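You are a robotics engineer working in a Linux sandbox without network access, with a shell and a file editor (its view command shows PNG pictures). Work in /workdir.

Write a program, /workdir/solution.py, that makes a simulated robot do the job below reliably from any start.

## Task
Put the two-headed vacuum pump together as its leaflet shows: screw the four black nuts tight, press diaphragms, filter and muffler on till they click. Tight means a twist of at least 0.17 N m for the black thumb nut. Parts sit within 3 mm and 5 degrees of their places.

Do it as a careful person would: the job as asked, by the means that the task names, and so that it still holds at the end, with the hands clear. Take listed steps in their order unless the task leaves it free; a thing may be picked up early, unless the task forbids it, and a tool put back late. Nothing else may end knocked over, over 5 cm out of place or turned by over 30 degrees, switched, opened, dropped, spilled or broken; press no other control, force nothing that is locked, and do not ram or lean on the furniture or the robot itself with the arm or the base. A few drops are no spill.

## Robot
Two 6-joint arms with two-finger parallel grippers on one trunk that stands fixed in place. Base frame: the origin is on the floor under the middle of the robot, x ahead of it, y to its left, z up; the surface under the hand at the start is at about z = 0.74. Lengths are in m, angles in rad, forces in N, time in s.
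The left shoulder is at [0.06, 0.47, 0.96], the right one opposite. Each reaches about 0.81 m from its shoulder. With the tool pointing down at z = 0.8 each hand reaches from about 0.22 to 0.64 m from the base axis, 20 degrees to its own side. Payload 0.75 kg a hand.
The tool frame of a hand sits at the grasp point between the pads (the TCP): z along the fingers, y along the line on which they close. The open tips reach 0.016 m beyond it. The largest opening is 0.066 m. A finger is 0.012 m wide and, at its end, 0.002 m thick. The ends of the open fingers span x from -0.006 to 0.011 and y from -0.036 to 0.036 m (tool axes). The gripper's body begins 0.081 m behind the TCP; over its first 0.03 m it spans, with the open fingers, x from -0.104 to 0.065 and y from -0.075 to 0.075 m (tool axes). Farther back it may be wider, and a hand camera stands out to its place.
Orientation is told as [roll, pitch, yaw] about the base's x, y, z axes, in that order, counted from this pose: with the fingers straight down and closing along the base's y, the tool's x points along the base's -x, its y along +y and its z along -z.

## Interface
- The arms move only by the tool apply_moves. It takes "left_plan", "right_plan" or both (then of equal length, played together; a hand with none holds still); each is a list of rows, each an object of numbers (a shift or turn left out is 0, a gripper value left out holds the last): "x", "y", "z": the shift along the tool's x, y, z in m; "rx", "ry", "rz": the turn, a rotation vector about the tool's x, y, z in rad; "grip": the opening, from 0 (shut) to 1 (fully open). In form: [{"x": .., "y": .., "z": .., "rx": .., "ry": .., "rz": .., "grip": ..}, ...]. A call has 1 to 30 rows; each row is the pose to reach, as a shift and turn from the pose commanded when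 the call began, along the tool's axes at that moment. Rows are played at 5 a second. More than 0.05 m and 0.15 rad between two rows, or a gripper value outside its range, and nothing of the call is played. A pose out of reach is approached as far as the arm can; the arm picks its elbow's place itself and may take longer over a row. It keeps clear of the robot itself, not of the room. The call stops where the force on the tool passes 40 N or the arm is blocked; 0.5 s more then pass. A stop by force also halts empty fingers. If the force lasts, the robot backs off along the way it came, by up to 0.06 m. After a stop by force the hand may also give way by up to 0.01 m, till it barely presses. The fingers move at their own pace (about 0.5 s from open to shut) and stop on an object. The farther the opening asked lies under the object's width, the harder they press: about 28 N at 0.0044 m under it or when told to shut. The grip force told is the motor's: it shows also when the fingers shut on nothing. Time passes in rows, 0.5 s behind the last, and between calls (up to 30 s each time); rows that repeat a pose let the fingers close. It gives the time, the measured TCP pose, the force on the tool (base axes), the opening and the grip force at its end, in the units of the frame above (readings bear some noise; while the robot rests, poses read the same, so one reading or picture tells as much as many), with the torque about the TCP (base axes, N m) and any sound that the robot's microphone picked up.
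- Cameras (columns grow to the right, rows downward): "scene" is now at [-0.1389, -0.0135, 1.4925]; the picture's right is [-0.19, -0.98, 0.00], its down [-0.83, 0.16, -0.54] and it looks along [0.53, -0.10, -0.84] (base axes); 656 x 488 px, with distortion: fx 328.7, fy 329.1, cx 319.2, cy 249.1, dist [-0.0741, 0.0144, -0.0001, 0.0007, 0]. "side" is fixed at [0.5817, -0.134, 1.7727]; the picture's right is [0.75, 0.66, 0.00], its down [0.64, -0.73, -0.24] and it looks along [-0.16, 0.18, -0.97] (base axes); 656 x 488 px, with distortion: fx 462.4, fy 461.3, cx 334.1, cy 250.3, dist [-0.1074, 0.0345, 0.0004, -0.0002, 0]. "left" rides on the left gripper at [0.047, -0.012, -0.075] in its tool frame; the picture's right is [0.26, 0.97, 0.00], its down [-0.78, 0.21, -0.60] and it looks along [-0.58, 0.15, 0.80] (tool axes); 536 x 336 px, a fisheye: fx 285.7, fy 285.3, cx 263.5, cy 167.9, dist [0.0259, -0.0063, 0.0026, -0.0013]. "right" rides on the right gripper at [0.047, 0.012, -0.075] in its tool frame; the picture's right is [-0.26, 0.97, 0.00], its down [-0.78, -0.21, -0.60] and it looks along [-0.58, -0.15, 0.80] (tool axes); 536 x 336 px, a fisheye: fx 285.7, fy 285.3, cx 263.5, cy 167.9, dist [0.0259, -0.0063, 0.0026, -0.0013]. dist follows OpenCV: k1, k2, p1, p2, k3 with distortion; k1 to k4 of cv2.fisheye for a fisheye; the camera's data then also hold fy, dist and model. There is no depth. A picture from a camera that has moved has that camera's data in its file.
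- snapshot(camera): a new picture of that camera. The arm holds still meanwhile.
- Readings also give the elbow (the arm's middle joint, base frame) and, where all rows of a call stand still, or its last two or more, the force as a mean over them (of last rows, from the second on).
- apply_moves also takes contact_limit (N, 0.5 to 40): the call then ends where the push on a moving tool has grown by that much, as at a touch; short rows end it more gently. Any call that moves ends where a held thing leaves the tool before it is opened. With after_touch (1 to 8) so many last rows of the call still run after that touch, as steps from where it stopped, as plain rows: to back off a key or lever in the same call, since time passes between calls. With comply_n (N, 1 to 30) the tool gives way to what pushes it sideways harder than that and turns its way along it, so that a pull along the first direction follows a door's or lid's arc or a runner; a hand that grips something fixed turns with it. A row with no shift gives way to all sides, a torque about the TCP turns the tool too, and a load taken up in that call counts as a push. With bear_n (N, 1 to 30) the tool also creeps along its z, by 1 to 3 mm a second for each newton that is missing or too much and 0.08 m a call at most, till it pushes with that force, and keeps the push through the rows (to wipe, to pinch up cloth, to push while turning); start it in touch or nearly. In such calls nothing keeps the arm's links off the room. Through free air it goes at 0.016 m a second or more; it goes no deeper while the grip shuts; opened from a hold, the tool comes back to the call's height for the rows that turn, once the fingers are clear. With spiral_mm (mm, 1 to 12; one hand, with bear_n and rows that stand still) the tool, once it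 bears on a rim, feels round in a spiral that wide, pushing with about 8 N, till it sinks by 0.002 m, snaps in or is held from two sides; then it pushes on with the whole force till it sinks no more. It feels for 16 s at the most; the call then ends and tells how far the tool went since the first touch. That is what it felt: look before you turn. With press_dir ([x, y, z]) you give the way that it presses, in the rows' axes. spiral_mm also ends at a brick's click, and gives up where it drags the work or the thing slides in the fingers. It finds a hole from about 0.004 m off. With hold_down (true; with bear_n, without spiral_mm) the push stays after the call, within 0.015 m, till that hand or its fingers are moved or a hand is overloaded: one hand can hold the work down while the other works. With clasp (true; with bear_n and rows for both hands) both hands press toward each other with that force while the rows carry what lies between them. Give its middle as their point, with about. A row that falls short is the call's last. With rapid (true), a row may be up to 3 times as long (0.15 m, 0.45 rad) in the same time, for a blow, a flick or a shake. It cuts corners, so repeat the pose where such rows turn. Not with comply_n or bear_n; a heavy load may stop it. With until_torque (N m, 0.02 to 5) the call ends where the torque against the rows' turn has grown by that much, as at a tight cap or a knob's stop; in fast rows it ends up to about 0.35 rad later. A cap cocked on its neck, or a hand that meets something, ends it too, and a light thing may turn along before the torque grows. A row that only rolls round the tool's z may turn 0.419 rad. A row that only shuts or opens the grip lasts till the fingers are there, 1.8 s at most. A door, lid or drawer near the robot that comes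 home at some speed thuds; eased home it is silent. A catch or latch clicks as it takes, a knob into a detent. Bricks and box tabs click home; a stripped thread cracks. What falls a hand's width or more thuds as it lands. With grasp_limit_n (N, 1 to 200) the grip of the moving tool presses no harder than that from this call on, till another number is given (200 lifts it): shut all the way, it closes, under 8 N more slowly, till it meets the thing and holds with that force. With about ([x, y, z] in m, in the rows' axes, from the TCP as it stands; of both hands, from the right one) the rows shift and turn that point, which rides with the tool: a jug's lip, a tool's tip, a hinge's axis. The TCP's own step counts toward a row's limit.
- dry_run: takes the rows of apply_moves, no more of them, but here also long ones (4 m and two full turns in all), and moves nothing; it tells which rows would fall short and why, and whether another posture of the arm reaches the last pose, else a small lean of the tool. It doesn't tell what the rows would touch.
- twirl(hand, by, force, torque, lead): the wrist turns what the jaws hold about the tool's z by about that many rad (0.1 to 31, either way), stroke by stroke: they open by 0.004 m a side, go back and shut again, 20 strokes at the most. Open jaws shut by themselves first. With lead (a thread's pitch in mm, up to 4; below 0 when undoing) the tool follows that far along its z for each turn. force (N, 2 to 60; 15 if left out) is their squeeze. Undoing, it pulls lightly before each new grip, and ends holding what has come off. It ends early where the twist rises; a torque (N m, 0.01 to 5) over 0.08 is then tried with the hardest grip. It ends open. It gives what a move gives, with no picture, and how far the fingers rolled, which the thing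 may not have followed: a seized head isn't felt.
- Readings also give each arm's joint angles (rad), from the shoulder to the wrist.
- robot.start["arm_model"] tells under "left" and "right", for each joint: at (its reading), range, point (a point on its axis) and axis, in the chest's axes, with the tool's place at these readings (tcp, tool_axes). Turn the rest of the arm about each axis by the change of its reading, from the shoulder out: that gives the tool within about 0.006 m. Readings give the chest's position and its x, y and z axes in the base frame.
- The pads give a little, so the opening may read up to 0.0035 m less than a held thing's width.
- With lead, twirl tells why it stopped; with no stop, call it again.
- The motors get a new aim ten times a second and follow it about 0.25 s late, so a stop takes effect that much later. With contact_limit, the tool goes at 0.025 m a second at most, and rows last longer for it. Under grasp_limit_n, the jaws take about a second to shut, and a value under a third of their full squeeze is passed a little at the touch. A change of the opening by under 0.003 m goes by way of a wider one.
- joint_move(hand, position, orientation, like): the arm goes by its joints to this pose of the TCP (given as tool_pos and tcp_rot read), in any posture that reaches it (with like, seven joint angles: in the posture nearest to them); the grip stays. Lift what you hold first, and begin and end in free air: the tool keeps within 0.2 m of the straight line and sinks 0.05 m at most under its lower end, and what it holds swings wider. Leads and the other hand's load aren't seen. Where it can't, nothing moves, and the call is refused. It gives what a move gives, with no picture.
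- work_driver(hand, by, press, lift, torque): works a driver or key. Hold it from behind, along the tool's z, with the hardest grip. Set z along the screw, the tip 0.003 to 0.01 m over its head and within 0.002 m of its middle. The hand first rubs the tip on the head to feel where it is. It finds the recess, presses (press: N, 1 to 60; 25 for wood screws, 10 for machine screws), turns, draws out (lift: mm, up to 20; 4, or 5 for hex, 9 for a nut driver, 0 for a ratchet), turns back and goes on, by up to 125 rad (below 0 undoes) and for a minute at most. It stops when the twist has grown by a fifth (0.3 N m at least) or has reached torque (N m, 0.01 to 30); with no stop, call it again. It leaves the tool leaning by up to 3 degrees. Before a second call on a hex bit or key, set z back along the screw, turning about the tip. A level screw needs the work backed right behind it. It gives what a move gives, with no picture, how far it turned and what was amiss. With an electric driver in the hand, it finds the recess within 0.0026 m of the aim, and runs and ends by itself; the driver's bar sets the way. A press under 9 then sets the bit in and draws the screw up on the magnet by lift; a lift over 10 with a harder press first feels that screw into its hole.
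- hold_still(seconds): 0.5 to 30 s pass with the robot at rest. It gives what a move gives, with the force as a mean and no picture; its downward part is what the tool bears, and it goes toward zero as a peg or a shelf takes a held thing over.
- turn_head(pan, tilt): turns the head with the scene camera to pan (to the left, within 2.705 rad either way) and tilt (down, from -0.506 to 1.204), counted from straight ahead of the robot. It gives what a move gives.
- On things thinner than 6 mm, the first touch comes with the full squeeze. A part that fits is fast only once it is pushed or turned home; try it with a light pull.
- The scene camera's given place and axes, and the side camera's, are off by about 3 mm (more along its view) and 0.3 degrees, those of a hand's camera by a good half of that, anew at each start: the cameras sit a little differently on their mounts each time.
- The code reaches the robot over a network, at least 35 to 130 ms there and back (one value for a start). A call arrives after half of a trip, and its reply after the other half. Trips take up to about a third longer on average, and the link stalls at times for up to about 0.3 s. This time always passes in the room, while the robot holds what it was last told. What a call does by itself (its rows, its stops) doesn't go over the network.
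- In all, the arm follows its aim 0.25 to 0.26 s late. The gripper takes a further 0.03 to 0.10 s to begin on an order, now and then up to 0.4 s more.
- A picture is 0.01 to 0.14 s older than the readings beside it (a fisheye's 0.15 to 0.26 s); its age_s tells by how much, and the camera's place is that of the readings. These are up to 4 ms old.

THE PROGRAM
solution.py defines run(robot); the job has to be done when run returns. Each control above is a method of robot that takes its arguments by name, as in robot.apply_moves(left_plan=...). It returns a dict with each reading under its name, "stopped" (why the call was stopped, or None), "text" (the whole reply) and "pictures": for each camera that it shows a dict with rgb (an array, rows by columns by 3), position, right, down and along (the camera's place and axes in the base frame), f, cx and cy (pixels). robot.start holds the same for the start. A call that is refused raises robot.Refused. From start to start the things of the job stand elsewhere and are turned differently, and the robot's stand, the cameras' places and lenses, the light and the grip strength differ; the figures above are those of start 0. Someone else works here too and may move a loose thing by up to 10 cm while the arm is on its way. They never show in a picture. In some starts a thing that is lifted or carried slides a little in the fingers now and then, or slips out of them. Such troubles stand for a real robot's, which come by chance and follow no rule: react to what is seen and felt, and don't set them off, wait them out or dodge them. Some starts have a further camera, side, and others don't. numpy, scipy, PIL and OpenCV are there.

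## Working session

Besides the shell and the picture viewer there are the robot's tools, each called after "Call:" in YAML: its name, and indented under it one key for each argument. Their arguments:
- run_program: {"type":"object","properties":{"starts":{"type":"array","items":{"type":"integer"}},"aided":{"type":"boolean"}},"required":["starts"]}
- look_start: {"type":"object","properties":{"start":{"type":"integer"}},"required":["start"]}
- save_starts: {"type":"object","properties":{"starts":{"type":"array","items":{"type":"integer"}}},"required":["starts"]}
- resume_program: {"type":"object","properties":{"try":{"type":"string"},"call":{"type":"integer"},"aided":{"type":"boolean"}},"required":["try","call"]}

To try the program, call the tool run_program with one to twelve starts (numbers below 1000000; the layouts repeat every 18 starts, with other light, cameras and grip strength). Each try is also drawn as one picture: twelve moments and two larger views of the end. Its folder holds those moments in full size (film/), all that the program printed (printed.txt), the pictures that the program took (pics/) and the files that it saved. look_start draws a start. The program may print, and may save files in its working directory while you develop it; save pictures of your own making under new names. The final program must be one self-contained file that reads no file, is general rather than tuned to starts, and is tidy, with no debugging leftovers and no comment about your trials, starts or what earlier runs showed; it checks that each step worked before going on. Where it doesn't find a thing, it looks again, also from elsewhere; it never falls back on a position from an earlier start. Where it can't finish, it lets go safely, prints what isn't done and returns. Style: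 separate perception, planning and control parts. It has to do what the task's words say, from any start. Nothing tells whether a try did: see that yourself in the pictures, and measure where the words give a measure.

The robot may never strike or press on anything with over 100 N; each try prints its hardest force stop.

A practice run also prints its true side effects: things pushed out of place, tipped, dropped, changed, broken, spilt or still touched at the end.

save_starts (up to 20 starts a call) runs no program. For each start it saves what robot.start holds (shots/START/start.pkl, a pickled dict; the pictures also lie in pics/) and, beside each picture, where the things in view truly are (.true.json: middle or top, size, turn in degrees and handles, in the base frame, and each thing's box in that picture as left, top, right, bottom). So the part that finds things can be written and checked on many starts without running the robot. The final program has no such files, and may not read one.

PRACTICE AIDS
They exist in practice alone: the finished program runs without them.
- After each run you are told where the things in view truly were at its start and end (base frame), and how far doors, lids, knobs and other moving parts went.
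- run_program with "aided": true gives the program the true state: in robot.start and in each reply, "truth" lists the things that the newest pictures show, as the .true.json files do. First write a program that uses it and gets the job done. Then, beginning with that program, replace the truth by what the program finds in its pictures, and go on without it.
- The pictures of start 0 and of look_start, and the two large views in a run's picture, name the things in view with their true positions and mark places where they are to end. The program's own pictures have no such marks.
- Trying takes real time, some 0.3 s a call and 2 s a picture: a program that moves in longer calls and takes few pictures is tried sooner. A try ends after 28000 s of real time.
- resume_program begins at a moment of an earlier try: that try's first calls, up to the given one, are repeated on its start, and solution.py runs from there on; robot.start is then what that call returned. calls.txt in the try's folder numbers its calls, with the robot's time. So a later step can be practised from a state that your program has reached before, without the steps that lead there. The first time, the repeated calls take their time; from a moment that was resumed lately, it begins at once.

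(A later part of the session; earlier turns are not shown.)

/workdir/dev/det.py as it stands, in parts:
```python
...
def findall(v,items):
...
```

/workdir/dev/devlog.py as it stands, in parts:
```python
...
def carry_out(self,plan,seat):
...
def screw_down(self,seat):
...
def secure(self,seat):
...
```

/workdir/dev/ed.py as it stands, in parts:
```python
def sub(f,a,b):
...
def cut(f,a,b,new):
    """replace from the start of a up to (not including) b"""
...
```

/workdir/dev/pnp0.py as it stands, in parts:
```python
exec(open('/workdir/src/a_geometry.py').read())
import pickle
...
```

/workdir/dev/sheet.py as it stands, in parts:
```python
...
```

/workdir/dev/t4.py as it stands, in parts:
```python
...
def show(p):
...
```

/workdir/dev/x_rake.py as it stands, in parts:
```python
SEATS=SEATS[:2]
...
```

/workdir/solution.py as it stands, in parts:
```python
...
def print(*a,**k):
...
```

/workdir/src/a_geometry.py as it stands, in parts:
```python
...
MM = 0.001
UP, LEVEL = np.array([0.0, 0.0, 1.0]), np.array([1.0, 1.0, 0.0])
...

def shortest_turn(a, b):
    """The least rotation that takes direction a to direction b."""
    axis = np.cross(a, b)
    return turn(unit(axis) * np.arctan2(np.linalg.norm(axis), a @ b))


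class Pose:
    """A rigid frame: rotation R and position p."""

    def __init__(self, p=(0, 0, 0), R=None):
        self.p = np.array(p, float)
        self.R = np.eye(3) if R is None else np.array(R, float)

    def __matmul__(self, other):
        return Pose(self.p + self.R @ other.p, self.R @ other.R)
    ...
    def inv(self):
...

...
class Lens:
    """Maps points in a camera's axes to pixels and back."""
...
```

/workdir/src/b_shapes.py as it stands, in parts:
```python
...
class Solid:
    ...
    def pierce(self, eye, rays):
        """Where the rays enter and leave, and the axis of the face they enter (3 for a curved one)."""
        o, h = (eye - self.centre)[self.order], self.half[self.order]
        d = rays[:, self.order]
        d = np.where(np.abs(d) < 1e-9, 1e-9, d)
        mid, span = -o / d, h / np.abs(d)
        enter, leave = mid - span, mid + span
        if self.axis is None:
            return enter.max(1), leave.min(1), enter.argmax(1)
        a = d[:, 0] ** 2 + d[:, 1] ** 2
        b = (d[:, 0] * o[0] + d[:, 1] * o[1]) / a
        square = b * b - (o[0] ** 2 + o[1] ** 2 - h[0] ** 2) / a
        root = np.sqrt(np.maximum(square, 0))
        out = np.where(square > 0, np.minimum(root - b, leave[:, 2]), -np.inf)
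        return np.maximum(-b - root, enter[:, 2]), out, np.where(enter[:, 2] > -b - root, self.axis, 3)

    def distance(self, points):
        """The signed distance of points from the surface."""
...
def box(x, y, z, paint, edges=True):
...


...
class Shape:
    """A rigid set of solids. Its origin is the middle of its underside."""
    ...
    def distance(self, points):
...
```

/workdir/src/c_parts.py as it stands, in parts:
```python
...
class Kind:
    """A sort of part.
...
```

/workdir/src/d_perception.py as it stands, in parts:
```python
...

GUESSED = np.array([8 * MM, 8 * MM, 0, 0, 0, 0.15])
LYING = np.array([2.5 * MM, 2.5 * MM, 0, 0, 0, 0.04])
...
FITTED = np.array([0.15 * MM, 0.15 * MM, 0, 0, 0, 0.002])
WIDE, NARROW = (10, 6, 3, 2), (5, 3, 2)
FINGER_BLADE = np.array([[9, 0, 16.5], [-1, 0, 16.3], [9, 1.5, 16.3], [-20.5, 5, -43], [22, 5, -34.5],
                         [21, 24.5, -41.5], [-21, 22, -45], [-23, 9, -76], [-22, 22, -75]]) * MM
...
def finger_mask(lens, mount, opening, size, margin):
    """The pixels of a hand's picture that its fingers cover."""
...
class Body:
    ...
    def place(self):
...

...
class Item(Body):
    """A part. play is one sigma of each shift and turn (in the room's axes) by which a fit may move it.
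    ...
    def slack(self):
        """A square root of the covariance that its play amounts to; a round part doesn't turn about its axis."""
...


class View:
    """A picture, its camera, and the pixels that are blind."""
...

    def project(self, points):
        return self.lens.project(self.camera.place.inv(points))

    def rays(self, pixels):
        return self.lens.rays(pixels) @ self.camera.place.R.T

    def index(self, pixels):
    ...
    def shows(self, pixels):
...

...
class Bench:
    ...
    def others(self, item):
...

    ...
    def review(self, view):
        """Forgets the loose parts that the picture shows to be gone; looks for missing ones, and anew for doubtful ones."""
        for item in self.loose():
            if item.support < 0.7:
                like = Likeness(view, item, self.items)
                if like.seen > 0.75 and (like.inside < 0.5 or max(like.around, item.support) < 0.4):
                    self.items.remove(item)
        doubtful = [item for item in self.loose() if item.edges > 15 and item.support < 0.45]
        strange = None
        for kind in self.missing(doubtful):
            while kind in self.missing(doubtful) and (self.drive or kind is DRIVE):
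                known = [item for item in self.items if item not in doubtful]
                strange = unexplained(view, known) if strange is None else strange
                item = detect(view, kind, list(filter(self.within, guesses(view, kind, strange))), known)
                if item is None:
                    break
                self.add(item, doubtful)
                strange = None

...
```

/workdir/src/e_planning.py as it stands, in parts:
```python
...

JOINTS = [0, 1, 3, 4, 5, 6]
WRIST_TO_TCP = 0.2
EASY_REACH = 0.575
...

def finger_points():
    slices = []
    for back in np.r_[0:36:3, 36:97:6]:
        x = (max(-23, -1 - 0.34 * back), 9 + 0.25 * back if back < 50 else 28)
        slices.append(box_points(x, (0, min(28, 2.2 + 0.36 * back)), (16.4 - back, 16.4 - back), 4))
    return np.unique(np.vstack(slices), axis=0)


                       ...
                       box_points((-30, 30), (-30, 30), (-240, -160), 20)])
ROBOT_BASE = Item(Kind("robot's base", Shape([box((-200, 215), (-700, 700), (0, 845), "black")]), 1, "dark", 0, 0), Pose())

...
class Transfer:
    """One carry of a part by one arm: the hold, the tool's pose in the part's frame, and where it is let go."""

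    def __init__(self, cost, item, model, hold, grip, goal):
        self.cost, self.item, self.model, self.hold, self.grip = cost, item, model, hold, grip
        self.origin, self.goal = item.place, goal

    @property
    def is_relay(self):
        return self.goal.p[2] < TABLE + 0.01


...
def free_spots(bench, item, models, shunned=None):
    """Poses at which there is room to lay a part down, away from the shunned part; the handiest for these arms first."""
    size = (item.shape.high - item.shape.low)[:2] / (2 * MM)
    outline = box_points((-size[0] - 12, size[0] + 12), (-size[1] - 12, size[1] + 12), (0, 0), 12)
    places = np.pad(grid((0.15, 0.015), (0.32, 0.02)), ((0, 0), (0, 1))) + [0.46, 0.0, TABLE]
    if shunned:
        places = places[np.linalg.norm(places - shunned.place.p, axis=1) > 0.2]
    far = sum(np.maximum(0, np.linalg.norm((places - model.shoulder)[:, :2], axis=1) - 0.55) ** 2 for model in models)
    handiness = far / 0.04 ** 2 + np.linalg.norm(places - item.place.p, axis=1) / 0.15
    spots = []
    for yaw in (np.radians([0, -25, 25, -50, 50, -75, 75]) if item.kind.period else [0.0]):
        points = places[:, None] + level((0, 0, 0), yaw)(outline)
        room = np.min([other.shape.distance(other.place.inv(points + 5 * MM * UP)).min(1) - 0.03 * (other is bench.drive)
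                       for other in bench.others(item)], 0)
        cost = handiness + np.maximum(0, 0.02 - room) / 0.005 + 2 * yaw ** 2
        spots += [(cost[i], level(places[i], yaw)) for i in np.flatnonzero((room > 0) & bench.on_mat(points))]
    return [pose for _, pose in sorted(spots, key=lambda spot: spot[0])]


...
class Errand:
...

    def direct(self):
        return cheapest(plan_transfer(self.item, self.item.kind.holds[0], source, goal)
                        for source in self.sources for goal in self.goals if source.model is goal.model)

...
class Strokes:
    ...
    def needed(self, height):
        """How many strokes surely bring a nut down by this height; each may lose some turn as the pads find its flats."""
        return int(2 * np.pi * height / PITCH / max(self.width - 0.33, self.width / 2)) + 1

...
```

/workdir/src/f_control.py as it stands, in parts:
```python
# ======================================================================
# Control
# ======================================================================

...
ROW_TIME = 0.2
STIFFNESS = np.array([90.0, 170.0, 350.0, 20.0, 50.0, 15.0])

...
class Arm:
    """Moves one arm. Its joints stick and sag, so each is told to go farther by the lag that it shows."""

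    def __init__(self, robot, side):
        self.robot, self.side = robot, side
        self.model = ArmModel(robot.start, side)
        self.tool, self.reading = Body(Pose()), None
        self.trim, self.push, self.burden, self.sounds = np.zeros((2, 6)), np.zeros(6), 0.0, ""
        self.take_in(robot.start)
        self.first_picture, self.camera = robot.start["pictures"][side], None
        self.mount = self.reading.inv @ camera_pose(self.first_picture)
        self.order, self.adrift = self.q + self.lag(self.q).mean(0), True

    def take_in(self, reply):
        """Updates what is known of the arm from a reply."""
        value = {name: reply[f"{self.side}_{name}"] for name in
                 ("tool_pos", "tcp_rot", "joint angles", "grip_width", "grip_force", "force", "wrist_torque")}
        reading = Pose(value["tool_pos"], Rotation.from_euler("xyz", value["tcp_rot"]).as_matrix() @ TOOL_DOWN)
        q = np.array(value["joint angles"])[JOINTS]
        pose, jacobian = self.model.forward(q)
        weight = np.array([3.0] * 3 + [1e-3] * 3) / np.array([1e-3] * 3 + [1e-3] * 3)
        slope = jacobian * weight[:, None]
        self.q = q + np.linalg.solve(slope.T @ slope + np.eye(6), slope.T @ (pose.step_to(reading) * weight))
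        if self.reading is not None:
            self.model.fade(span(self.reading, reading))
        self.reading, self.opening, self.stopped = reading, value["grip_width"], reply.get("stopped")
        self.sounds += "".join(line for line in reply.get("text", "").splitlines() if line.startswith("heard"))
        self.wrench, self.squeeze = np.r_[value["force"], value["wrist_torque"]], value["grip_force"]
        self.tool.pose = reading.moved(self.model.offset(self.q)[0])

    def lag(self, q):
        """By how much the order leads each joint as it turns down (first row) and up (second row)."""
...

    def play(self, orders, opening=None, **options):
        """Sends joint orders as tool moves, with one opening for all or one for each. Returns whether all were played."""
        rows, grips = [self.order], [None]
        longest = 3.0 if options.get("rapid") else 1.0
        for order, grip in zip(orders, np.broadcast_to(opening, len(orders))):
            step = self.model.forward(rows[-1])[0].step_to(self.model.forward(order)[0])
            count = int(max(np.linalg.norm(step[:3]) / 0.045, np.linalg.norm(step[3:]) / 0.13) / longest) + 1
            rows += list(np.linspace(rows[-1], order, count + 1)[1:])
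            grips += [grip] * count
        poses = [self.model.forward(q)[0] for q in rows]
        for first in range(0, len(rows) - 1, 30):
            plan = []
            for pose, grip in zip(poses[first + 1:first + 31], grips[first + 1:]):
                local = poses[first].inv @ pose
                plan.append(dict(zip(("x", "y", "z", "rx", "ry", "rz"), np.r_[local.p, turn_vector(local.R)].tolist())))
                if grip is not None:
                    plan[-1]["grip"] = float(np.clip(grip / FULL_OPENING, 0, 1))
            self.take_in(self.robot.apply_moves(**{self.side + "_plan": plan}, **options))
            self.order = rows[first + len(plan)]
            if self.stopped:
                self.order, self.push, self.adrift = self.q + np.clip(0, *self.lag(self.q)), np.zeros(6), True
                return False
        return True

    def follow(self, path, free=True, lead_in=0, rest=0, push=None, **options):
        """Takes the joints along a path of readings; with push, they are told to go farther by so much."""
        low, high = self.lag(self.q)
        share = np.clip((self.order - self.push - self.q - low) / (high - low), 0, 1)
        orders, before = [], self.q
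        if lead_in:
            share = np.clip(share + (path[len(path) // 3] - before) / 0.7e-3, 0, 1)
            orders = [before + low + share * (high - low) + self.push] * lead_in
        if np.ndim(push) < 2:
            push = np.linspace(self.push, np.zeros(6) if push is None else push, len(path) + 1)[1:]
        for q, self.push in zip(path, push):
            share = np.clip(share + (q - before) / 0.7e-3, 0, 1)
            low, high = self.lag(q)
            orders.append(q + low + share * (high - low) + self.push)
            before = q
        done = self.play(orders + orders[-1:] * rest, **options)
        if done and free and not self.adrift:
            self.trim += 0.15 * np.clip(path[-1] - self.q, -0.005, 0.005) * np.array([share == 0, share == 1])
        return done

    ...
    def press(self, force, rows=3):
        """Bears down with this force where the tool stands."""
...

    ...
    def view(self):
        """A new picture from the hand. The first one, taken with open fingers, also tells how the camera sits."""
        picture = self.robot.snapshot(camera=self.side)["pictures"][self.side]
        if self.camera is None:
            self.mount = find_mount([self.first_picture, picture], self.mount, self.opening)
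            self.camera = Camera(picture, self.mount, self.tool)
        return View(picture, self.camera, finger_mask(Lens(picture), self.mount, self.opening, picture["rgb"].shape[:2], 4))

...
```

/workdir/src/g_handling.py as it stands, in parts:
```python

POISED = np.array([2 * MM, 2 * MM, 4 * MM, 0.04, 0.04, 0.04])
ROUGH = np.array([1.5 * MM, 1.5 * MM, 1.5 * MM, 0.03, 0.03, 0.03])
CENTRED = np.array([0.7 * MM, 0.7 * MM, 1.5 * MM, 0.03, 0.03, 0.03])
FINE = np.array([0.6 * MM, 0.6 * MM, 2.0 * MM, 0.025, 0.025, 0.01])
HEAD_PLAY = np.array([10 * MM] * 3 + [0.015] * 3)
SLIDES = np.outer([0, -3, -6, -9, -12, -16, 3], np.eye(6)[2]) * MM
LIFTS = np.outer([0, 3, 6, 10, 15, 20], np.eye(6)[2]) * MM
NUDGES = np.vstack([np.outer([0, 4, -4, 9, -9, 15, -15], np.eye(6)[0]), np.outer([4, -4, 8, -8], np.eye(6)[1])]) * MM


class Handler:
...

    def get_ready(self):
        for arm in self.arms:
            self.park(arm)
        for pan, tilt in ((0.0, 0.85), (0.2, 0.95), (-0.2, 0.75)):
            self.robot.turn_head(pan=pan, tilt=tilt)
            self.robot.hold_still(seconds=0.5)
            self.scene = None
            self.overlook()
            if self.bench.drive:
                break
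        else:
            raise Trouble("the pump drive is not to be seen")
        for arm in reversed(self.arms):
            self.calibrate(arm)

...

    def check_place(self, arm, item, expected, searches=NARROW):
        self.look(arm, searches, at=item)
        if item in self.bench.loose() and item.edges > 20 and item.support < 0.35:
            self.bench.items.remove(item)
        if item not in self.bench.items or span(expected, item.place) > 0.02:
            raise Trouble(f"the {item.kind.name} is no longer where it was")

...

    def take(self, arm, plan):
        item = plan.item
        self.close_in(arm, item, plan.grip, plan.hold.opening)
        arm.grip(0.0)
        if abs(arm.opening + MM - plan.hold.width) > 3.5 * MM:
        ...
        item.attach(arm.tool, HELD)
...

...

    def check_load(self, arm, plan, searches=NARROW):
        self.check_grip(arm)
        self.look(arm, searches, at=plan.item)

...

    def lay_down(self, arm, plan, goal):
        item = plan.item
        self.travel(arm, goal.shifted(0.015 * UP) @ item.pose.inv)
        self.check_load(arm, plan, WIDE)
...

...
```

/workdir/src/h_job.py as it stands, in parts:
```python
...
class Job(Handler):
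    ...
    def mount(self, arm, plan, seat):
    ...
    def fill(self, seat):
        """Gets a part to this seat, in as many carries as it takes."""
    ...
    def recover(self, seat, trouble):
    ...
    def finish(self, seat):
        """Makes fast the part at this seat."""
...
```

```bash
cd /workdir && cat src/h_job.py; cat dev/devlog.py; cat dev/x_none.py dev/x_skip.py; cat dev/build.py
```

```text
# ======================================================================
# The job
# ======================================================================

LIGHT_GRIP = 22 * MM
CLICK_FORCES = (4, 8, 13, 18)


class Turner:
    """A hand at work on one nut. heading is where it stands in its swing."""

    def __init__(self, arm, nut, strokes):
        self.arm, self.nut, self.strokes, self.heading = arm, nut, strokes, strokes.first

    def rows_to(self, heading, pace):
        start, self.heading = self.heading, heading
        return list(start + (heading - start) * eased(int(abs(heading - start) / pace) + 2))

    def stroke(self, first, last, grip, pace):
        """Swings the open fingers back to the heading first (unless None), shuts them to grip and turns on to last."""
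        back = [] if first is None else [self.heading] + self.rows_to(first, 0.39)
        shut = [] if first is None else [first] * (1 if grip else 4)
        on = self.rows_to(last, pace)
        poses = [self.strokes.tool_at(self.nut, heading) for heading in back + shut + on]
        push = np.outer([0] * len(back + shut) + [1] * len(on), self.arm.yielding(-1.0 * UP))
        opening = [NUT.holds[0].opening] * len(back) + [grip] * len(shut + on)
        if not self.arm.trace(poses, free=False, rapid=True, opening=opening, push=push):
            raise Trouble("the hand was stopped in turning a nut")

    def wring(self, grip):
        """One slow stroke in steps, since the twist rises and falls from flat to flat. Returns the twists read."""
        middle, swing = (self.strokes.first + self.strokes.last) / 2, min(self.strokes.width / 2, 0.45)
        twists = []
        for count, heading in enumerate(np.linspace(middle + swing, middle - swing, 7)[1:]):
            self.stroke(None if count else middle + swing, heading, grip, 0.08)
            twists.append(self.arm.twist)
        return twists


class Job(Handler):
    """Fits the parts in the leaflet's order. filled holds the part at each seat, done the seats that are finished."""

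    def __init__(self, robot):
        super().__init__(robot)
        self.filled, self.done, self.plan = {}, [], None

    def enter(self, arm, plan, seat):
        """Brings the held part over what guides it, and lowers it till it is caught there. Returns where it belongs."""
        item, yaw = plan.item, plan.goal.yaw - self.bench.drive.pose.yaw

        def goal():
            return self.bench.drive.pose @ seat.pose @ level((0, 0, 0), yaw)

        def tool_at(height):
            return goal().shifted(height * UP) @ item.pose.inv

        def caught():
            return arm.clicked or item.place.p[2] - goal().p[2] < seat.mouth - 2.5 * MM

        self.travel(arm, tool_at(seat.mouth + HOVER))
        for _ in range(4):
            self.check_load(arm, plan)
            item.play = HELD
            arm.glide(tool_at(seat.mouth + 4 * MM), 0.03, lead_in=1, rest=1)
            self.check_load(arm, plan, (4, 2))
            if self.bench.astray:
                raise Trouble("the pump drive is no longer where it was")
            arm.settle(tool_at(seat.mouth + 3 * MM), FINE, item.pose.p)
            arm.glide(tool_at(seat.mouth - 2.5 * MM), 0.015, free=False, lead_in=1)
            arm.press(3)
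            for reach in (1.5 * MM, 3 * MM):
                if not caught():
                    arm.feel_round(item.pose.p, goal().p, reach)
            if caught():
                return goal()
            arm.press(0, 2)
            arm.glide(tool_at(seat.mouth + 9 * MM), 0.04, free=False, lead_in=1, rest=1)
            item.play = JOSTLED
        raise Trouble(f"the {seat.name} does not go on")

    def press_home(self, arm, item, seat, goal):
        """Pushes the held part down its guide: till it rests, or ever harder till it clicks."""
        def home():
            return arm.clicked if seat.way == "clicked" else item.place.p[2] - goal.p[2] < 2 * MM

        for force in CLICK_FORCES if seat.way == "clicked" else (4, 7):
            if not home():
                arm.glide(goal @ item.pose.inv, 0.03, free=False, rest=1, push=arm.yielding(-force * UP))
        if not home():
            arm.press(6)
            arm.feel_round(item.pose.p, goal.p, 1.5 * MM)

    def mount(self, arm, plan, seat):
        item, arm.sounds = plan.item, ""
        goal = self.enter(arm, plan, seat)
        if seat.way == "screwed":
            goal = goal.shifted(THREAD * UP)
        else:
            self.press_home(arm, item, seat, goal)
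        self.let_go(arm, plan, self.bench.drive, PLACED, 1.5)
        item.pose = self.bench.drive.pose.inv @ goal
        like = Likeness(self.back_off(arm, item), item, self.bench.items)
        if not arm.clicked and item.support < 0.5 and like.seen > 0.3 and like.inside < 0.45:
            self.bench.items.remove(item)
            raise Trouble(f"the {seat.name} fell off")
        self.filled[seat] = item

    def fill(self, seat):
        """Gets a part to this seat, in as many carries as it takes."""
        place, failures = self.bench.drive.pose(seat.pose.p * [1, 3, 1]), 0
        for _ in range(12):
            parts = sorted(self.find(seat.kind), key=lambda item: np.linalg.norm(item.place.p - place))
            plans = (plan_fetch(self.bench, item, seat, self.models, detour=failures >= 2) for item in parts)
            plan = next(filter(None, plans), None)
            if plan is None:
                raise Trouble(f"no {seat.kind.name} is to be had for the {seat.name}")
            try:
                self.carry_out(plan, seat)
                failures = 0
            except Trouble as trouble:
                self.recover(seat, trouble)
                failures = (failures + 1) % 4
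            if seat in self.filled:
                return
        raise Trouble(f"the {seat.name} could not be fitted")

    def recover(self, seat, trouble):
        print(f"{seat.name}: {trouble}; trying again.")
        if self.busy:
            self.free_hand(self.plan)
        if self.bench.missing() or self.bench.astray:
            self.overlook()

    def carry_out(self, plan, seat):
        arm, self.plan = self.arm_for(plan), plan
        if plan.item is self.bench.drive:
            return self.shift_drive(arm, plan)
        self.take(arm, plan)
        arm.glide(arm.tool.pose.shifted(0.015 * UP), 0.06, lead_in=1, rest=1)
        self.check_load(arm, plan)
        if isinstance(plan, Raking):
            self.rake(arm, plan)
        elif plan.is_relay:
            self.lay_down(arm, plan, plan.goal)
        else:
            self.mount(arm, plan, seat)

    def push_on(self, seat, touch):
        """Pushes a part down with the closed fingertips. Returns whether they find it at its seat."""
        item = self.filled[seat]
        plan = plan_push(self.bench, item, touch, self.models)
        if plan is None:
            return False
        arm = self.arm_for(plan)
        arm.sounds = ""

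        def tool_at(height):
            return level([*item.place.p[:2], TABLE + seat.pose.p[2] + height], item.place.yaw) @ plan.grip

        def home():
            return arm.clicked if seat.way == "clicked" else arm.tool.pose.p[2] - tool_at(0).p[2] < 1.5 * MM

        self.travel(arm, tool_at(seat.mouth + 0.015), 0.0)
        self.look(arm, at=item)
        arm.glide(tool_at(0), 0.02, free=False, lead_in=1)
        for force in CLICK_FORCES if seat.way == "clicked" else (4, 7):
            if force == 4 or not home():
                arm.press(force)
            if force < 10 and not home():
                arm.feel_round(PAD, tool_at(0)(PAD), 1.5 * MM)
        seated = home()
        self.back_off(arm, item)
        return seated

    def secure(self, seat):
        """Checks that a part which was laid or pressed on is at its seat, and else pushes it there."""
        item = self.filled[seat]
        seen = item.support > 0.6 and item.pose.p[2] - seat.pose.p[2] < 1.8 * MM and item.pose.lean < 0.04
        if self.busy.clicked if seat.way == "clicked" else seen:
            return
        for _ in range(2):
            if all([self.push_on(seat, touch) for touch in item.kind.touches]):
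                return
        raise Trouble(f"the {seat.name} does not sit")

    def screw_down(self, seat):
        """Spins a nut down with a light grip, then turns it with the hardest till the fingers slip round it."""
        nut = self.filled[seat]
        strokes = plan_strokes(self.bench, nut, seat, self.models)
        if strokes is None:
            raise Trouble(f"there is no room to turn the {seat.name}")
        arm, nut.play = self.arm_for(strokes), THREADED
        height = min(THREAD, nut.pose.p[2] - seat.pose.p[2] + MM)
        self.close_in(arm, nut, nut.place.inv @ strokes.tool_at(nut, strokes.first), NUT.holds[0].opening)
        turner = Turner(arm, nut, strokes)
        for count in range(strokes.needed(height)):
            turner.stroke(strokes.first, strokes.last, LIGHT_GRIP, 0.3)
            if count % 5 == 0:
                self.look(arm)
        idle, peaks = np.median(turner.wring(NUT.holds[0].opening)), []
        while len(peaks) < 3 or (len(peaks) < 8 and min(peaks[-2:]) < TIGHT):
            self.look(arm)
            peaks.append(max(turner.wring(0.0)) - idle)
        arm.grip(NUT.holds[0].opening)
        self.back_off(arm, nut)
        if min(peaks[-2:]) < TIGHT or nut.pose.p[2] - seat.pose.p[2] > 1.2 * MM:
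            raise Trouble(f"the {seat.name} is not tight")

    def finish(self, seat):
        """Makes fast the part at this seat."""
        for _ in range(4):
            if seat not in self.filled:
                self.fill(seat)
            try:
                self.screw_down(seat) if seat.way == "screwed" else self.secure(seat)
            except Trouble as trouble:
                self.recover(seat, trouble)
            else:
                self.filled[seat].play = FITTED
                self.done.append(seat)
                return
        raise Trouble(f"the {seat.name} could not be made fast")

    def assemble(self):
        if self.scene is None:
            self.get_ready()
        for seat in SEATS:
            if seat not in self.done:
                self.finish(seat)
        self.use(None)

    def give_up(self):
        """Puts down what is held, as far as that can be done, and clears the hands."""
        for step in (lambda: self.busy and self.free_hand(self.plan), lambda: self.use(None)):
            try:
                step()
            except (Trouble, self.robot.Refused) as trouble:
                print(f"While letting go: {trouble}.")


def run(robot):
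    job = Job(robot)
    try:
        job.assemble()
    except (Trouble, robot.Refused) as trouble:
        print(f"Stopped: {trouble}.")
        job.give_up()
    left = [seat.name for seat in SEATS if seat not in job.done]
    print("Not done: " + ", ".join(left) + "." if left else "The pump is put together.")

import io,traceback,builtins
def print(*a,**k):
    with open('log.txt','a') as f: builtins.print(*a,file=f)
    if a and str(a[0]).startswith(('Stopped','Not done','The pump','END')): builtins.print(*a)
class Spy:
    """counts calls, keeps replies"""
    def __init__(s,robot,n=0): s._r=robot; s.start=robot.start; s.Refused=robot.Refused; s.n=n; s.truth=robot.start.get('truth'); s.t=0; s.last=None; s.w0=time.time()
    def __getattr__(s,name):
        f=getattr(s._r,name)
        def call(**kw):
            r=f(**kw); s.n+=1
            if name!='snapshot':
                s.t=r['time_s']; s.last=r
                ex=[l for l in r['text'].split('\n') if l and not l.startswith(('time_s','left_','right_','chest','head','left joints','right joints','stops so far'))]
                if ex or r['stopped']: print(f'   ! call {s.n} t={s.t}',r['stopped'],ex)
            if r.get('truth'): s.truth=r['truth']
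            return r
        return call
def things(job):
    T=job.robot.truth; return (T['things'] if isinstance(T,dict) else T) or []
def true_rel(job,item):
    T=things(job); D=[t for t in T if t['name']=='pump drive']; C=[t for t in T if t['name']==item.kind.name]
    if not D or not C: return ''
    d=true_pose(D[0]); est=job.bench.drive.place.inv@item.place
    t=min(C,key=lambda t:np.linalg.norm((d.inv@true_pose(t)).p-est.p)); r=d.inv@true_pose(t)
    return f"TRUE {(r.p*1e3).round(0)} yaw {np.degrees(r.yaw):.0f} tilt {t['tilt']} h{(t['foot_top_z'][1]-t['foot_top_z'][0])*1e3:.0f}"
_look=Job.look
def look(self,arm,*a,**kw):
    JOB[0]=self
    b=arm.tool.pose; before=list(self.bench.items); t0=time.process_time()
    v=_look(self,arm,*a,**kw); n=self.robot.n; items=self.bench.items
    cv2.imwrite(f'v{n:04d}.jpg',overlay(v,items,1.5),[cv2.IMWRITE_JPEG_QUALITY,85])
    held=[i for i in items if i.parent is arm.tool or i.play is PLACED or i.play is THREADED]
    print(f' look v{n:04d} t{self.robot.t} {arm.side[0]} B{self.bench.backing():.2f} jump',mm6(b.step_to(arm.tool.pose)),' '.join(f'{i.kind.name.split()[-1][:4]}{i.edges}:{i.support:.1f}' for i in items if i.edges>25 and (i.support<.7 or i in held)),
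          *[f'| grip {mm6(np.r_[i.pose.p,0,0,0])[:3] if i.parent is arm.tool else ""} at {mm6(Pose().step_to(self.bench.drive.place.inv@i.place))} {true_rel(self,i)}' for i in held],
          *[f'| NEW {i.kind.name} {i.place.p[:2]*1e3}' for i in items if i not in before],*[f'| GONE {i.kind.name} {i.place.p[:2]*1e3}' for i in before if i not in items],flush=True)
    return v
Job.look=look
_overlook=Job.overlook
def overlook(self):
    _overlook(self); cv2.imwrite(f'v{self.robot.n:04d}.jpg',overlay(self.bench.overview,self.bench.items,2))
    print(f' overlook v{self.robot.n:04d}',[(i.kind.name[-6:],*(i.place.p[:2]*1e3).round().tolist()) for i in self.bench.items],'missing',[k.name for k in self.bench.missing()],flush=True)
Job.overlook=overlook
def spy_on(name):
    f=getattr(Arm,name)
    def g(self,*a,**k):
        r=f(self,*a,**k); job=JOB[0]; it=job.load(self)
        if it or name!='settle': print(f'    {name} c{job.robot.n}',(a[-1] if name=='feel_round' else a[0]) if name!='settle' else r,(job.bench.drive.place.inv(it.place.p if it else self.tool.pose(HEEL))*1e3).round(1),'F',self.wrench[:3].round())
        return r
    setattr(Arm,name,g)
JOB=[None]
for _n in ('press','feel_round','settle'): spy_on(_n)
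_assemble=Job.assemble
_follow=Arm.follow
def follow(self,path,**kw):
    q0=self.q
    r=_follow(self,path,**kw)
    if VERBOSE[0]: print(f'    c{self.robot.n} {self.side[0]} n{len(path)} dq',((path[-1]-q0)*1e3).round(0),'miss',((path[-1]-self.q)*1e3).round(1),mm6(self.reading.step_to(self.model.forward(path[-1])[0]))[:3],'F',self.wrench,self.opening)
    return r
Arm.follow=follow
VERBOSE=[0]
def named():
    g=globals(); D={id(v):('g',k) for k,v in g.items() if isinstance(v,(type,Kind,np.ndarray)) and getattr(v,'__module__',None) in (g['__name__'],None)}
    D.update({id(s):('s',s.name) for s in SEATS}); D.update({id(k.shape):('h',k.name) for k in KINDS.values()})
    return D
def checkpoint(job,tag):
    D=named()
    class P(pickle.Pickler):
        def persistent_id(s,o): return ('r',) if o is job.robot else D.get(id(o))
    n=job.robot.n
    with open(f'ck{n:04d}.pkl','wb') as f: P(f).dump((job,n))
    print(f'== CHECKPOINT {n} t{job.robot.t} cpu{time.process_time():.0f} wall{time.time()-job.robot.w0:.0f} {tag}',flush=True)
def restore(path,robot):
    class U(pickle.Unpickler):
        def persistent_load(s,i): return robot if i[0]=='r' else globals()[i[1]] if i[0]=='g' else KINDS[i[1]].shape if i[0]=='h' else [x for x in SEATS if x.name==i[1]][0]
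    job,robot.n=U(open(path,'rb')).load()
    for arm in job.arms:
        if arm.side+'_tool_pos' in robot.start:
            arm.take_in(robot.start); arm.order=arm.q+arm.lag(arm.q).mean(0); arm.adrift=True; arm.push=np.zeros(6)
    return job
_carry=Job.carry_out
def carry_out(self,plan,seat):
    checkpoint(self,f'{seat.name}: {plan.item.kind.name} from {(plan.item.place.p[:2]*1e3).round()} {"LR"[plan.model is self.arms[1].model]} cost {plan.cost:.0f} tilt {180-np.degrees(plan.grip.lean):.0f} hold {plan.item.kind.holds.index(plan.hold)} to {(plan.goal.p*1e3).round()}')
    return _carry(self,plan,seat)
Job.carry_out=carry_out
_screw=Job.screw_down
def screw_down(self,seat):
    checkpoint(self,'screw '+seat.name)
    if SCREW(seat): return _screw(self,seat)
Job.screw_down=screw_down
_secure=Job.secure
def secure(self,seat):
    checkpoint(self,'secure '+seat.name); return _secure(self,seat)
Job.secure=secure
_push=Job.push_on
def push_on(self,seat,touch):
    print('PUSH_ON',seat.name,touch.at); r=_push(self,seat,touch); print('PUSH_ON ->',r); return r
Job.push_on=push_on
def true_nut(job,nut):
    C=[t for t in things(job) if 'nut' in t['name']]
    return min(C,key=lambda t:np.linalg.norm(np.array(t['centre'])-nut.place.p)) if C else None
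_tinit=Turner.__init__
def tinit(self,arm,nut,strokes):
    _tinit(self,arm,nut,strokes); t=true_nut(JOB[0],nut)
    if not hasattr(nut,'S'): nut.S=[t['yaw'] if t else 0,-2160.]
    print(f'  TURNER {arm.side[0]} width {np.degrees(strokes.width):.0f} tilt{180-np.degrees(strokes.grip.lean):.0f}')
Turner.__init__=tinit
_stroke=Turner.stroke
def stroke(self,first,last,grip,pace):
    _stroke(self,first,last,grip,pace); arm,nut=self.arm,self.nut; t=true_nut(JOB[0],nut); S=nut.S
    if t: S[1]+=(S[0]-t['yaw']+90)%360-90; S[0]=t['yaw']
    if pace>.2: print(f'  stroke c{JOB[0].robot.n} g{grip*1e3:.0f} w{arm.opening*1e3:.1f} sq{arm.squeeze} twist {arm.twist:.2f} miss',mm6(arm.miss(self.strokes.tool_at(nut,last),PAD))[:3],'over',S[1],f'z{nut.pose.p[2]*1e3:.1f}',flush=True)
Turner.stroke=stroke
_wring=Turner.wring
def wring(self,grip):
    b=self.nut.S[1]; r=_wring(self,grip); print(f'  wring g{grip*1e3:.0f} sq{self.arm.squeeze}',np.round(r,2),'over',b,'->',self.nut.S[1],f'z{self.nut.pose.p[2]*1e3:.1f}',flush=True); return r
Turner.wring=wring
_seek=Bench.seek_drive
def seek_drive(self,view,*a):
    p,b=self.drive.pose,self.backing(); _seek(self,view,*a); print(f'  SEEK {b:.2f} -> {self.backing():.2f}',mm6(p.step_to(self.drive.pose)))
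Bench.seek_drive=seek_drive
_run=run
def run(robot):
    robot=Spy(robot)
    if RESUME:
        job=restore(RESUME,robot); Job.__init__=lambda self,r:self.__dict__.update(job.__dict__)
    _run(robot)
    print('END calls',robot.n,'t',robot.t,'cpu',time.process_time())
RESUME=None
SCREW=lambda seat:True
_anchor=Arm.anchor
def anchor(self,q):
    if JOB[0]: print(f'  ANCHOR c{JOB[0].robot.n} {self.side[0]} adrift{self.adrift} miss',mm6(self.reading.step_to(self.model.forward(q)[0]))[:3],f'st{self.model.stretch(self.reading):.3f}')
    _anchor(self,q)
Arm.anchor=anchor
_rake=Job.rake
def rake(self,arm,plan):
    print('  RAKE',plan.part.kind.name,(plan.part.place.p*1e3).round(),'pull',(plan.pull*1e3).round()); _rake(self,arm,plan)
    print('  RAKED',[(np.array(t['centre'][:2])*1e3).round() for t in things(self) if t['name']==plan.part.kind.name])
Job.rake=rake
SCREW=lambda seat:False
SCREW=lambda seat:seat.name=='far right nut'
import sys,glob
src=''.join(open(f).read() for f in sorted(glob.glob('/workdir/src/*.py')))
if len(sys.argv)>1:
    src+='\n\n'+open('/workdir/dev/tools.py').read()+''.join(open('/workdir/dev/'+f).read() for f in sys.argv[1:])
open('/workdir/solution.py','w').write(src)
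compile(src,'solution.py','exec')
```

```bash
cd /workdir && cp -r src src_old6 && awk 'length>120{print FILENAME":"FNR": "length}' src/*.py; python3 dev/build.py; python3 - <<'E'
import ast,re
s=open('/workdir/solution.py').read()
t=ast.parse(s)
names=[]
for n in ast.walk(t):
    if isinstance(n,(ast.FunctionDef,ast.ClassDef)): names.append(n.name)
for n in t.body:
    if isinstance(n,ast.Assign):
        for x in ast.walk(n.targets[0]):
            if isinstance(x,ast.Name): names.append(x.id)
for n in ast.walk(t):
    if isinstance(n,ast.Attribute) and isinstance(n.ctx,ast.Store): names.append(n.attr)
for k in sorted(set(names)):
    c=len(re.findall(r'\b'+k+r'\b',s))
    if c<2 and not k.startswith('__'): print('unused',k)
# functions lacking docstring
for n in ast.walk(t):
    if isinstance(n,ast.FunctionDef) and not ast.get_docstring(n) and n.end_lineno-n.lineno>6: print('nodoc',n.name,n.end_lineno-n.lineno)
E
cat dev/ed.py; cat dev/base.py; cat dev/tools.py | head -60
```

```text
src/d_perception.py:473: 124
src/e_planning.py:141: 123
src/e_planning.py:308: 121
src/e_planning.py:319: 121
src/e_planning.py:452: 122
src/f_control.py:55: 122
src/f_control.py:218: 124
unused run
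unused shortest_turn
unused squeeze
nodoc run 8
nodoc project 14
nodoc __init__ 8
nodoc __init__ 25
nodoc __init__ 23
nodoc __init__ 11
nodoc __init__ 8
nodoc get_ready 13
nodoc take 8
nodoc lay_down 7
nodoc mount 13
nodoc carry_out 12
def sub(f,a,b):
    p='/workdir/src/'+f; s=open(p).read(); assert s.count(a)==1,(f,a,s.count(a)); open(p,'w').write(s.replace(a,b))
def cut(f,a,b,new):
    """replace from the start of a up to (not including) b"""
    p='/workdir/src/'+f; s=open(p).read(); assert s.count(a)==1,(f,a,s.count(a)); i=s.index(a); j=s.index(b,i+1) if b else len(s); open(p,'w').write(s[:i]+new+s[j:])
import glob,pickle,sys,json,time,os
sys.path.insert(0,'/workdir/dev')
for _f in sorted(glob.glob('/workdir/src/*.py')): exec(compile(open(_f).read(),_f,'exec'))
exec(compile(open('/workdir/dev/tools.py').read(),'tools.py','exec'))
import glob,pickle,sys,json,time,os
sys.path.insert(0,'/workdir/dev')
from sheet import sheet
np.set_printoptions(precision=2,suppress=True,linewidth=190)
def overlay(view,items,scale=1):
    im=cv2.resize(view.rgb[:,:,::-1].astype(np.uint8),None,fx=scale,fy=scale,interpolation=cv2.INTER_CUBIC)
    E=Edges(view,items)
    o,w=E.match(2)
    for p,a,b in zip(E.pixels,o,w):
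        c=(0,255,255) if b>0.2 and abs(a)<1 else (255,0,255)
        cv2.circle(im,tuple(np.round(((p+.5)*scale-.5)*16).astype(int)),int(8*min(scale,2)),c,-1,cv2.LINE_AA,4)
    return np.ascontiguousarray(im[::-1,::-1]) if view.lens.fisheye else im
KINDS={k.name:k for k in (DRIVE,PLATE,BLUE_HEAD,RED_HEAD,PIPE,DIAPHRAGM,NUT,FILTER,MUFFLER)}
def true_pose(t): return level([t['centre'][0],t['centre'][1],t['foot_top_z'][0]],np.radians(t['yaw']+90))
def mm6(v): return np.r_[v[:3]*1e3,np.degrees(v[3:])].round(1)
def start_of(n): return pickle.load(open(f'/workdir/shots/{n}/start.pkl','rb'))
def truth_of(n):
    T={}
    for f in glob.glob(f'/workdir/shots/{n}/pics/*.true.json'):
        for t in json.load(open(f))['things']: T[t['name'],tuple(t['centre'])]=t
    return list(T.values())
```

```bash
cd /workdir && cat > /tmp/e1.py <<'E'
import sys; sys.path.insert(0,'/workdir/dev')
from ed import *
# geometry
cut('a_geometry.py','def shortest_turn','class Pose','')
sub('a_geometry.py','''    def project(self, points):
        xy, z, k''','''    def project(self, points):
        """The pixels at which these points show."""
        xy, z, k''')
sub('a_geometry.py','''    def rays(self, pixels):
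''','''    def rays(self, pixels):
        """The unit rays through these pixels."""
''')
sub('b_shapes.py','''        mid, span = -o / d, h / np.abs(d)
        enter, leave = mid - span, mid + span''','''        mid, half = -o / d, h / np.abs(d)
        enter, leave = mid - half, mid + half''')
# perception
sub('d_perception.py','''GUESSED = np.array(''','''# How far a fit may move a part: one sigma of its three shifts and three turns.
GUESSED = np.array(''')
sub('d_perception.py','''WIDE, NARROW = (10, 6, 3, 2), (5, 3, 2)
''','''
# How many pixels to either side an edge is sought, round by round.
WIDE, NARROW = (10, 6, 3, 2), (5, 3, 2)

# One finger, in the tool's axes from its pad: two convex pieces, and edges (from, to, outward, number of points).
''')
sub('d_perception.py','''        """Forgets the loose parts that the picture shows to be gone; looks for missing ones, and anew for doubtful ones."""''',
'''        """Forgets the loose parts that the picture shows to be gone; looks for missing and doubtful ones."""''')
# planning
sub('e_planning.py','''ROBOT_BASE = Item(Kind("robot's base", Shape([box((-200, 215), (-700, 700), (0, 845), "black")]), 1, "dark", 0, 0), Pose())''',
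'''TRUNK = Shape([box((-200, 215), (-700, 700), (0, 845), "black")])
ROBOT_BASE = Item(Kind("robot's base", TRUNK, 1, "dark", 0, 0), Pose())''')
sub('e_planning.py','''        room = np.min([other.shape.distance(other.place.inv(points + 5 * MM * UP)).min(1) - 0.03 * (other is bench.drive)
                       for other in bench.others(item)], 0)''','''        room = np.min([other.shape.distance(other.place.inv(points + 5 * MM * UP)).min(1)
                       - 0.03 * (other is bench.drive) for other in bench.others(item)], 0)''')
sub('e_planning.py','''    """Poses at which there is room to lay a part down, away from the shunned part; the handiest for these arms first."""''',
'''    """Poses with room to lay a part down, away from the shunned part; the handiest for these arms first."""''')
sub('e_planning.py','''        """How many strokes surely bring a nut down by this height; each may lose some turn as the pads find its flats."""''',
'''        """How many strokes surely bring a nut down by this height; each may lose turn as the pads find its flats."""''')
sub('e_planning.py','''JOINTS = [0, 1, 3, 4, 5, 6]
''','''JOINTS = [0, 1, 3, 4, 5, 6]  # the third of an arm's seven readings stays at zero
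''')
sub('e_planning.py','''def finger_points():
''','''def finger_points():
    """Points over one finger, in the tool's axes from its pad."""
''')
sub('e_planning.py','''    def direct(self):
''','''    def direct(self):
        """The carry straight to the seat, or None."""
''')
# control
sub('f_control.py','''STIFFNESS = np.array([90.0, 170.0, 350.0, 20.0, 50.0, 15.0])''','''STIFFNESS = np.array([90.0, 170.0, 350.0, 20.0, 50.0, 15.0])  # N m per rad that a joint trails its order''')
sub('f_control.py','''                 ("tool_pos", "tcp_rot", "joint angles", "grip_width", "grip_force", "force", "wrist_torque")}''',
'''                 ("tool_pos", "tcp_rot", "joint angles", "grip_width", "wrist_torque")}''')
sub('f_control.py','''        weight = np.array([3.0] * 3 + [1e-3] * 3) / np.array([1e-3] * 3 + [1e-3] * 3)
''','''        weight = np.repeat([3.0 / MM, 1.0], 3)
''')
sub('f_control.py','''        """Updates what is known of the arm from a reply."""''','''        """Updates what is known of the arm from a reply; the tool's position refines the coarser joint readings."""''')
sub('f_control.py','''        self.wrench, self.squeeze = np.r_[value["force"], value["wrist_torque"]], value["grip_force"]
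''','''        self.twist = value["wrist_torque"][2]
''')
cut('f_control.py','''    @property
    def twist(self):''','''    @property
    def empty''','')
sub('f_control.py','''    """Moves one arm. Its joints stick and sag, so each is told to go farther by the lag that it shows."""''',
'''    """Moves one arm. Its joints stick and sag, so each is told to go farther by the lag that it shows.

    q: the joints as read. order: as last told, of which push is meant to press. adrift: that order is uncertain.
    twist: the torque that the hand bears about the upright, the joints' friction included.
    """''')
sub('f_control.py','''        """Sends joint orders as tool moves, with one opening for all or one for each. Returns whether all were played."""''',
'''        """Sends joint orders as tool moves, with one opening for all or one each. Returns whether all were played."""''')
sub('f_control.py','''        """Takes the joints along a path of readings; with push, they are told to go farther by so much."""''',
'''        """Takes the joints along a path of readings; with push, they are told to go farther by so much.

        free: nothing is touched, so the miss tells of the lag. lead_in: rows that first take up the joints' slack.
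        rest: rows that stand still at the end.
        """''')
sub('f_control.py','''        return View(picture, self.camera, finger_mask(Lens(picture), self.mount, self.opening, picture["rgb"].shape[:2], 4))''',
'''        fingers = finger_mask(Lens(picture), self.mount, self.opening, picture["rgb"].shape[:2], 4)
        return View(picture, self.camera, fingers)''')
sub('f_control.py','''# Control
''','''# Control: one arm
''')
# handling
sub('g_handling.py','''

POISED = np.array(''','''

# ======================================================================
# Control: looking, carrying and laying down
# ======================================================================

# By how much the tool may miss a pose: three shifts and three turns.
POISED = np.array(''')
sub('g_handling.py','''HEAD_PLAY = np.array([10 * MM] * 3 + [0.015] * 3)
''','''
HEAD_PLAY = np.array([10 * MM] * 3 + [0.015] * 3)

# Steps from which a poorly seen part is sought anew: one in the fingers, one on the drive, one on the mat.
''')
sub('g_handling.py','''    def get_ready(self):
''','''    def get_ready(self):
        """Clears the head's view, finds the parts and learns both hands' true places."""
''')
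sub('g_handling.py','''    def check_place(self, arm, item, expected, searches=NARROW):
''','''    def check_place(self, arm, item, expected, searches=NARROW):
        """Looks whether a part is still where the hand is going for it."""
''')
sub('g_handling.py','''    def take(self, arm, plan):
''','''    def take(self, arm, plan):
        """Grips a part, and checks its width between the pads."""
''')
sub('g_handling.py','''    def check_load(self, arm, plan, searches=NARROW):
''','''    def check_load(self, arm, plan, searches=NARROW):
        """Looks whether the part is still in the fingers, and how it sits there."""
''')
sub('g_handling.py','''    def lay_down(self, arm, plan, goal):
''','''    def lay_down(self, arm, plan, goal):
        """Sets the held part on the mat and draws the hand back."""
''')
# job
sub('h_job.py','''# The job
''','''# Control: the job
''')
sub('h_job.py','''    def mount(self, arm, plan, seat):
''','''    def mount(self, arm, plan, seat):
        """Puts the held part on at its seat, lets go and looks whether it has stayed. A nut is only set on."""
''')
sub('h_job.py','''    def recover(self, seat, trouble):
''','''    def recover(self, seat, trouble):
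        """Frees the hand after a step that failed, and looks for what has been lost."""
''')
sub('h_job.py','''    def carry_out(self, plan, seat):
''','''    def carry_out(self, plan, seat):
        """Does one planned carry."""
''')
sub('h_job.py','''        for _ in range(4):
            if seat not in self.filled:
                self.fill(seat)
            try:
                self.screw_down(seat) if seat.way == "screwed" else self.secure(seat)
''','''        make_fast = self.screw_down if seat.way == "screwed" else self.secure
        for _ in range(4):
            if seat not in self.filled:
                self.fill(seat)
            try:
                make_fast(seat)
''')
sub('h_job.py','''        if self.scene is None:
            self.get_ready()
        for seat in SEATS:
            if seat not in self.done:
                self.finish(seat)
''','''        self.get_ready()
        for seat in SEATS:
            self.finish(seat)
''')
E
python3 /tmp/e1.py && awk 'length>120{print FILENAME":"FNR": "length}' src/*.py; sed -n 138,143p src/e_planning.py; grep -n "wrench\|squeeze" src/*.py dev/devlog.py | cut -c1-120
```

```text
HAND_BODY = np.vstack([box_points((-22, 22), (-75, 75), (-106, -81), 8), box_points((44, 66), (-24, 24), (-97, -77), 8),
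                       box_points((-48, 22), (-22, 22), (-160, -106), 14),
                       box_points((-104, -60), (-22, 22), (-150, -105), 12),
                       box_points((-30, 30), (-30, 30), (-240, -160), 20)])
TRUNK = Shape([box((-200, 215), (-700, 700), (0, 845), "black")])
ROBOT_BASE = Item(Kind("robot's base", TRUNK, 1, "dark", 0, 0), Pose())
dev/devlog.py:49:        if it or name!='settle': print(f'    {name} c{job.robot.n}',(a[-1] if name=='feel_round' else a
dev/devlog.py:59:    if VERBOSE[0]: print(f'    c{self.robot.n} {self.side[0]} n{len(path)} dq',((path[-1]-q0)*1e3).roun
dev/devlog.py:113:    if pace>.2: print(f'  stroke c{JOB[0].robot.n} g{grip*1e3:.0f} w{arm.opening*1e3:.1f} sq{arm.squee
dev/devlog.py:117:    b=self.nut.S[1]; r=_wring(self,grip); print(f'  wring g{grip*1e3:.0f} sq{self.arm.squeeze}',np.rou
```

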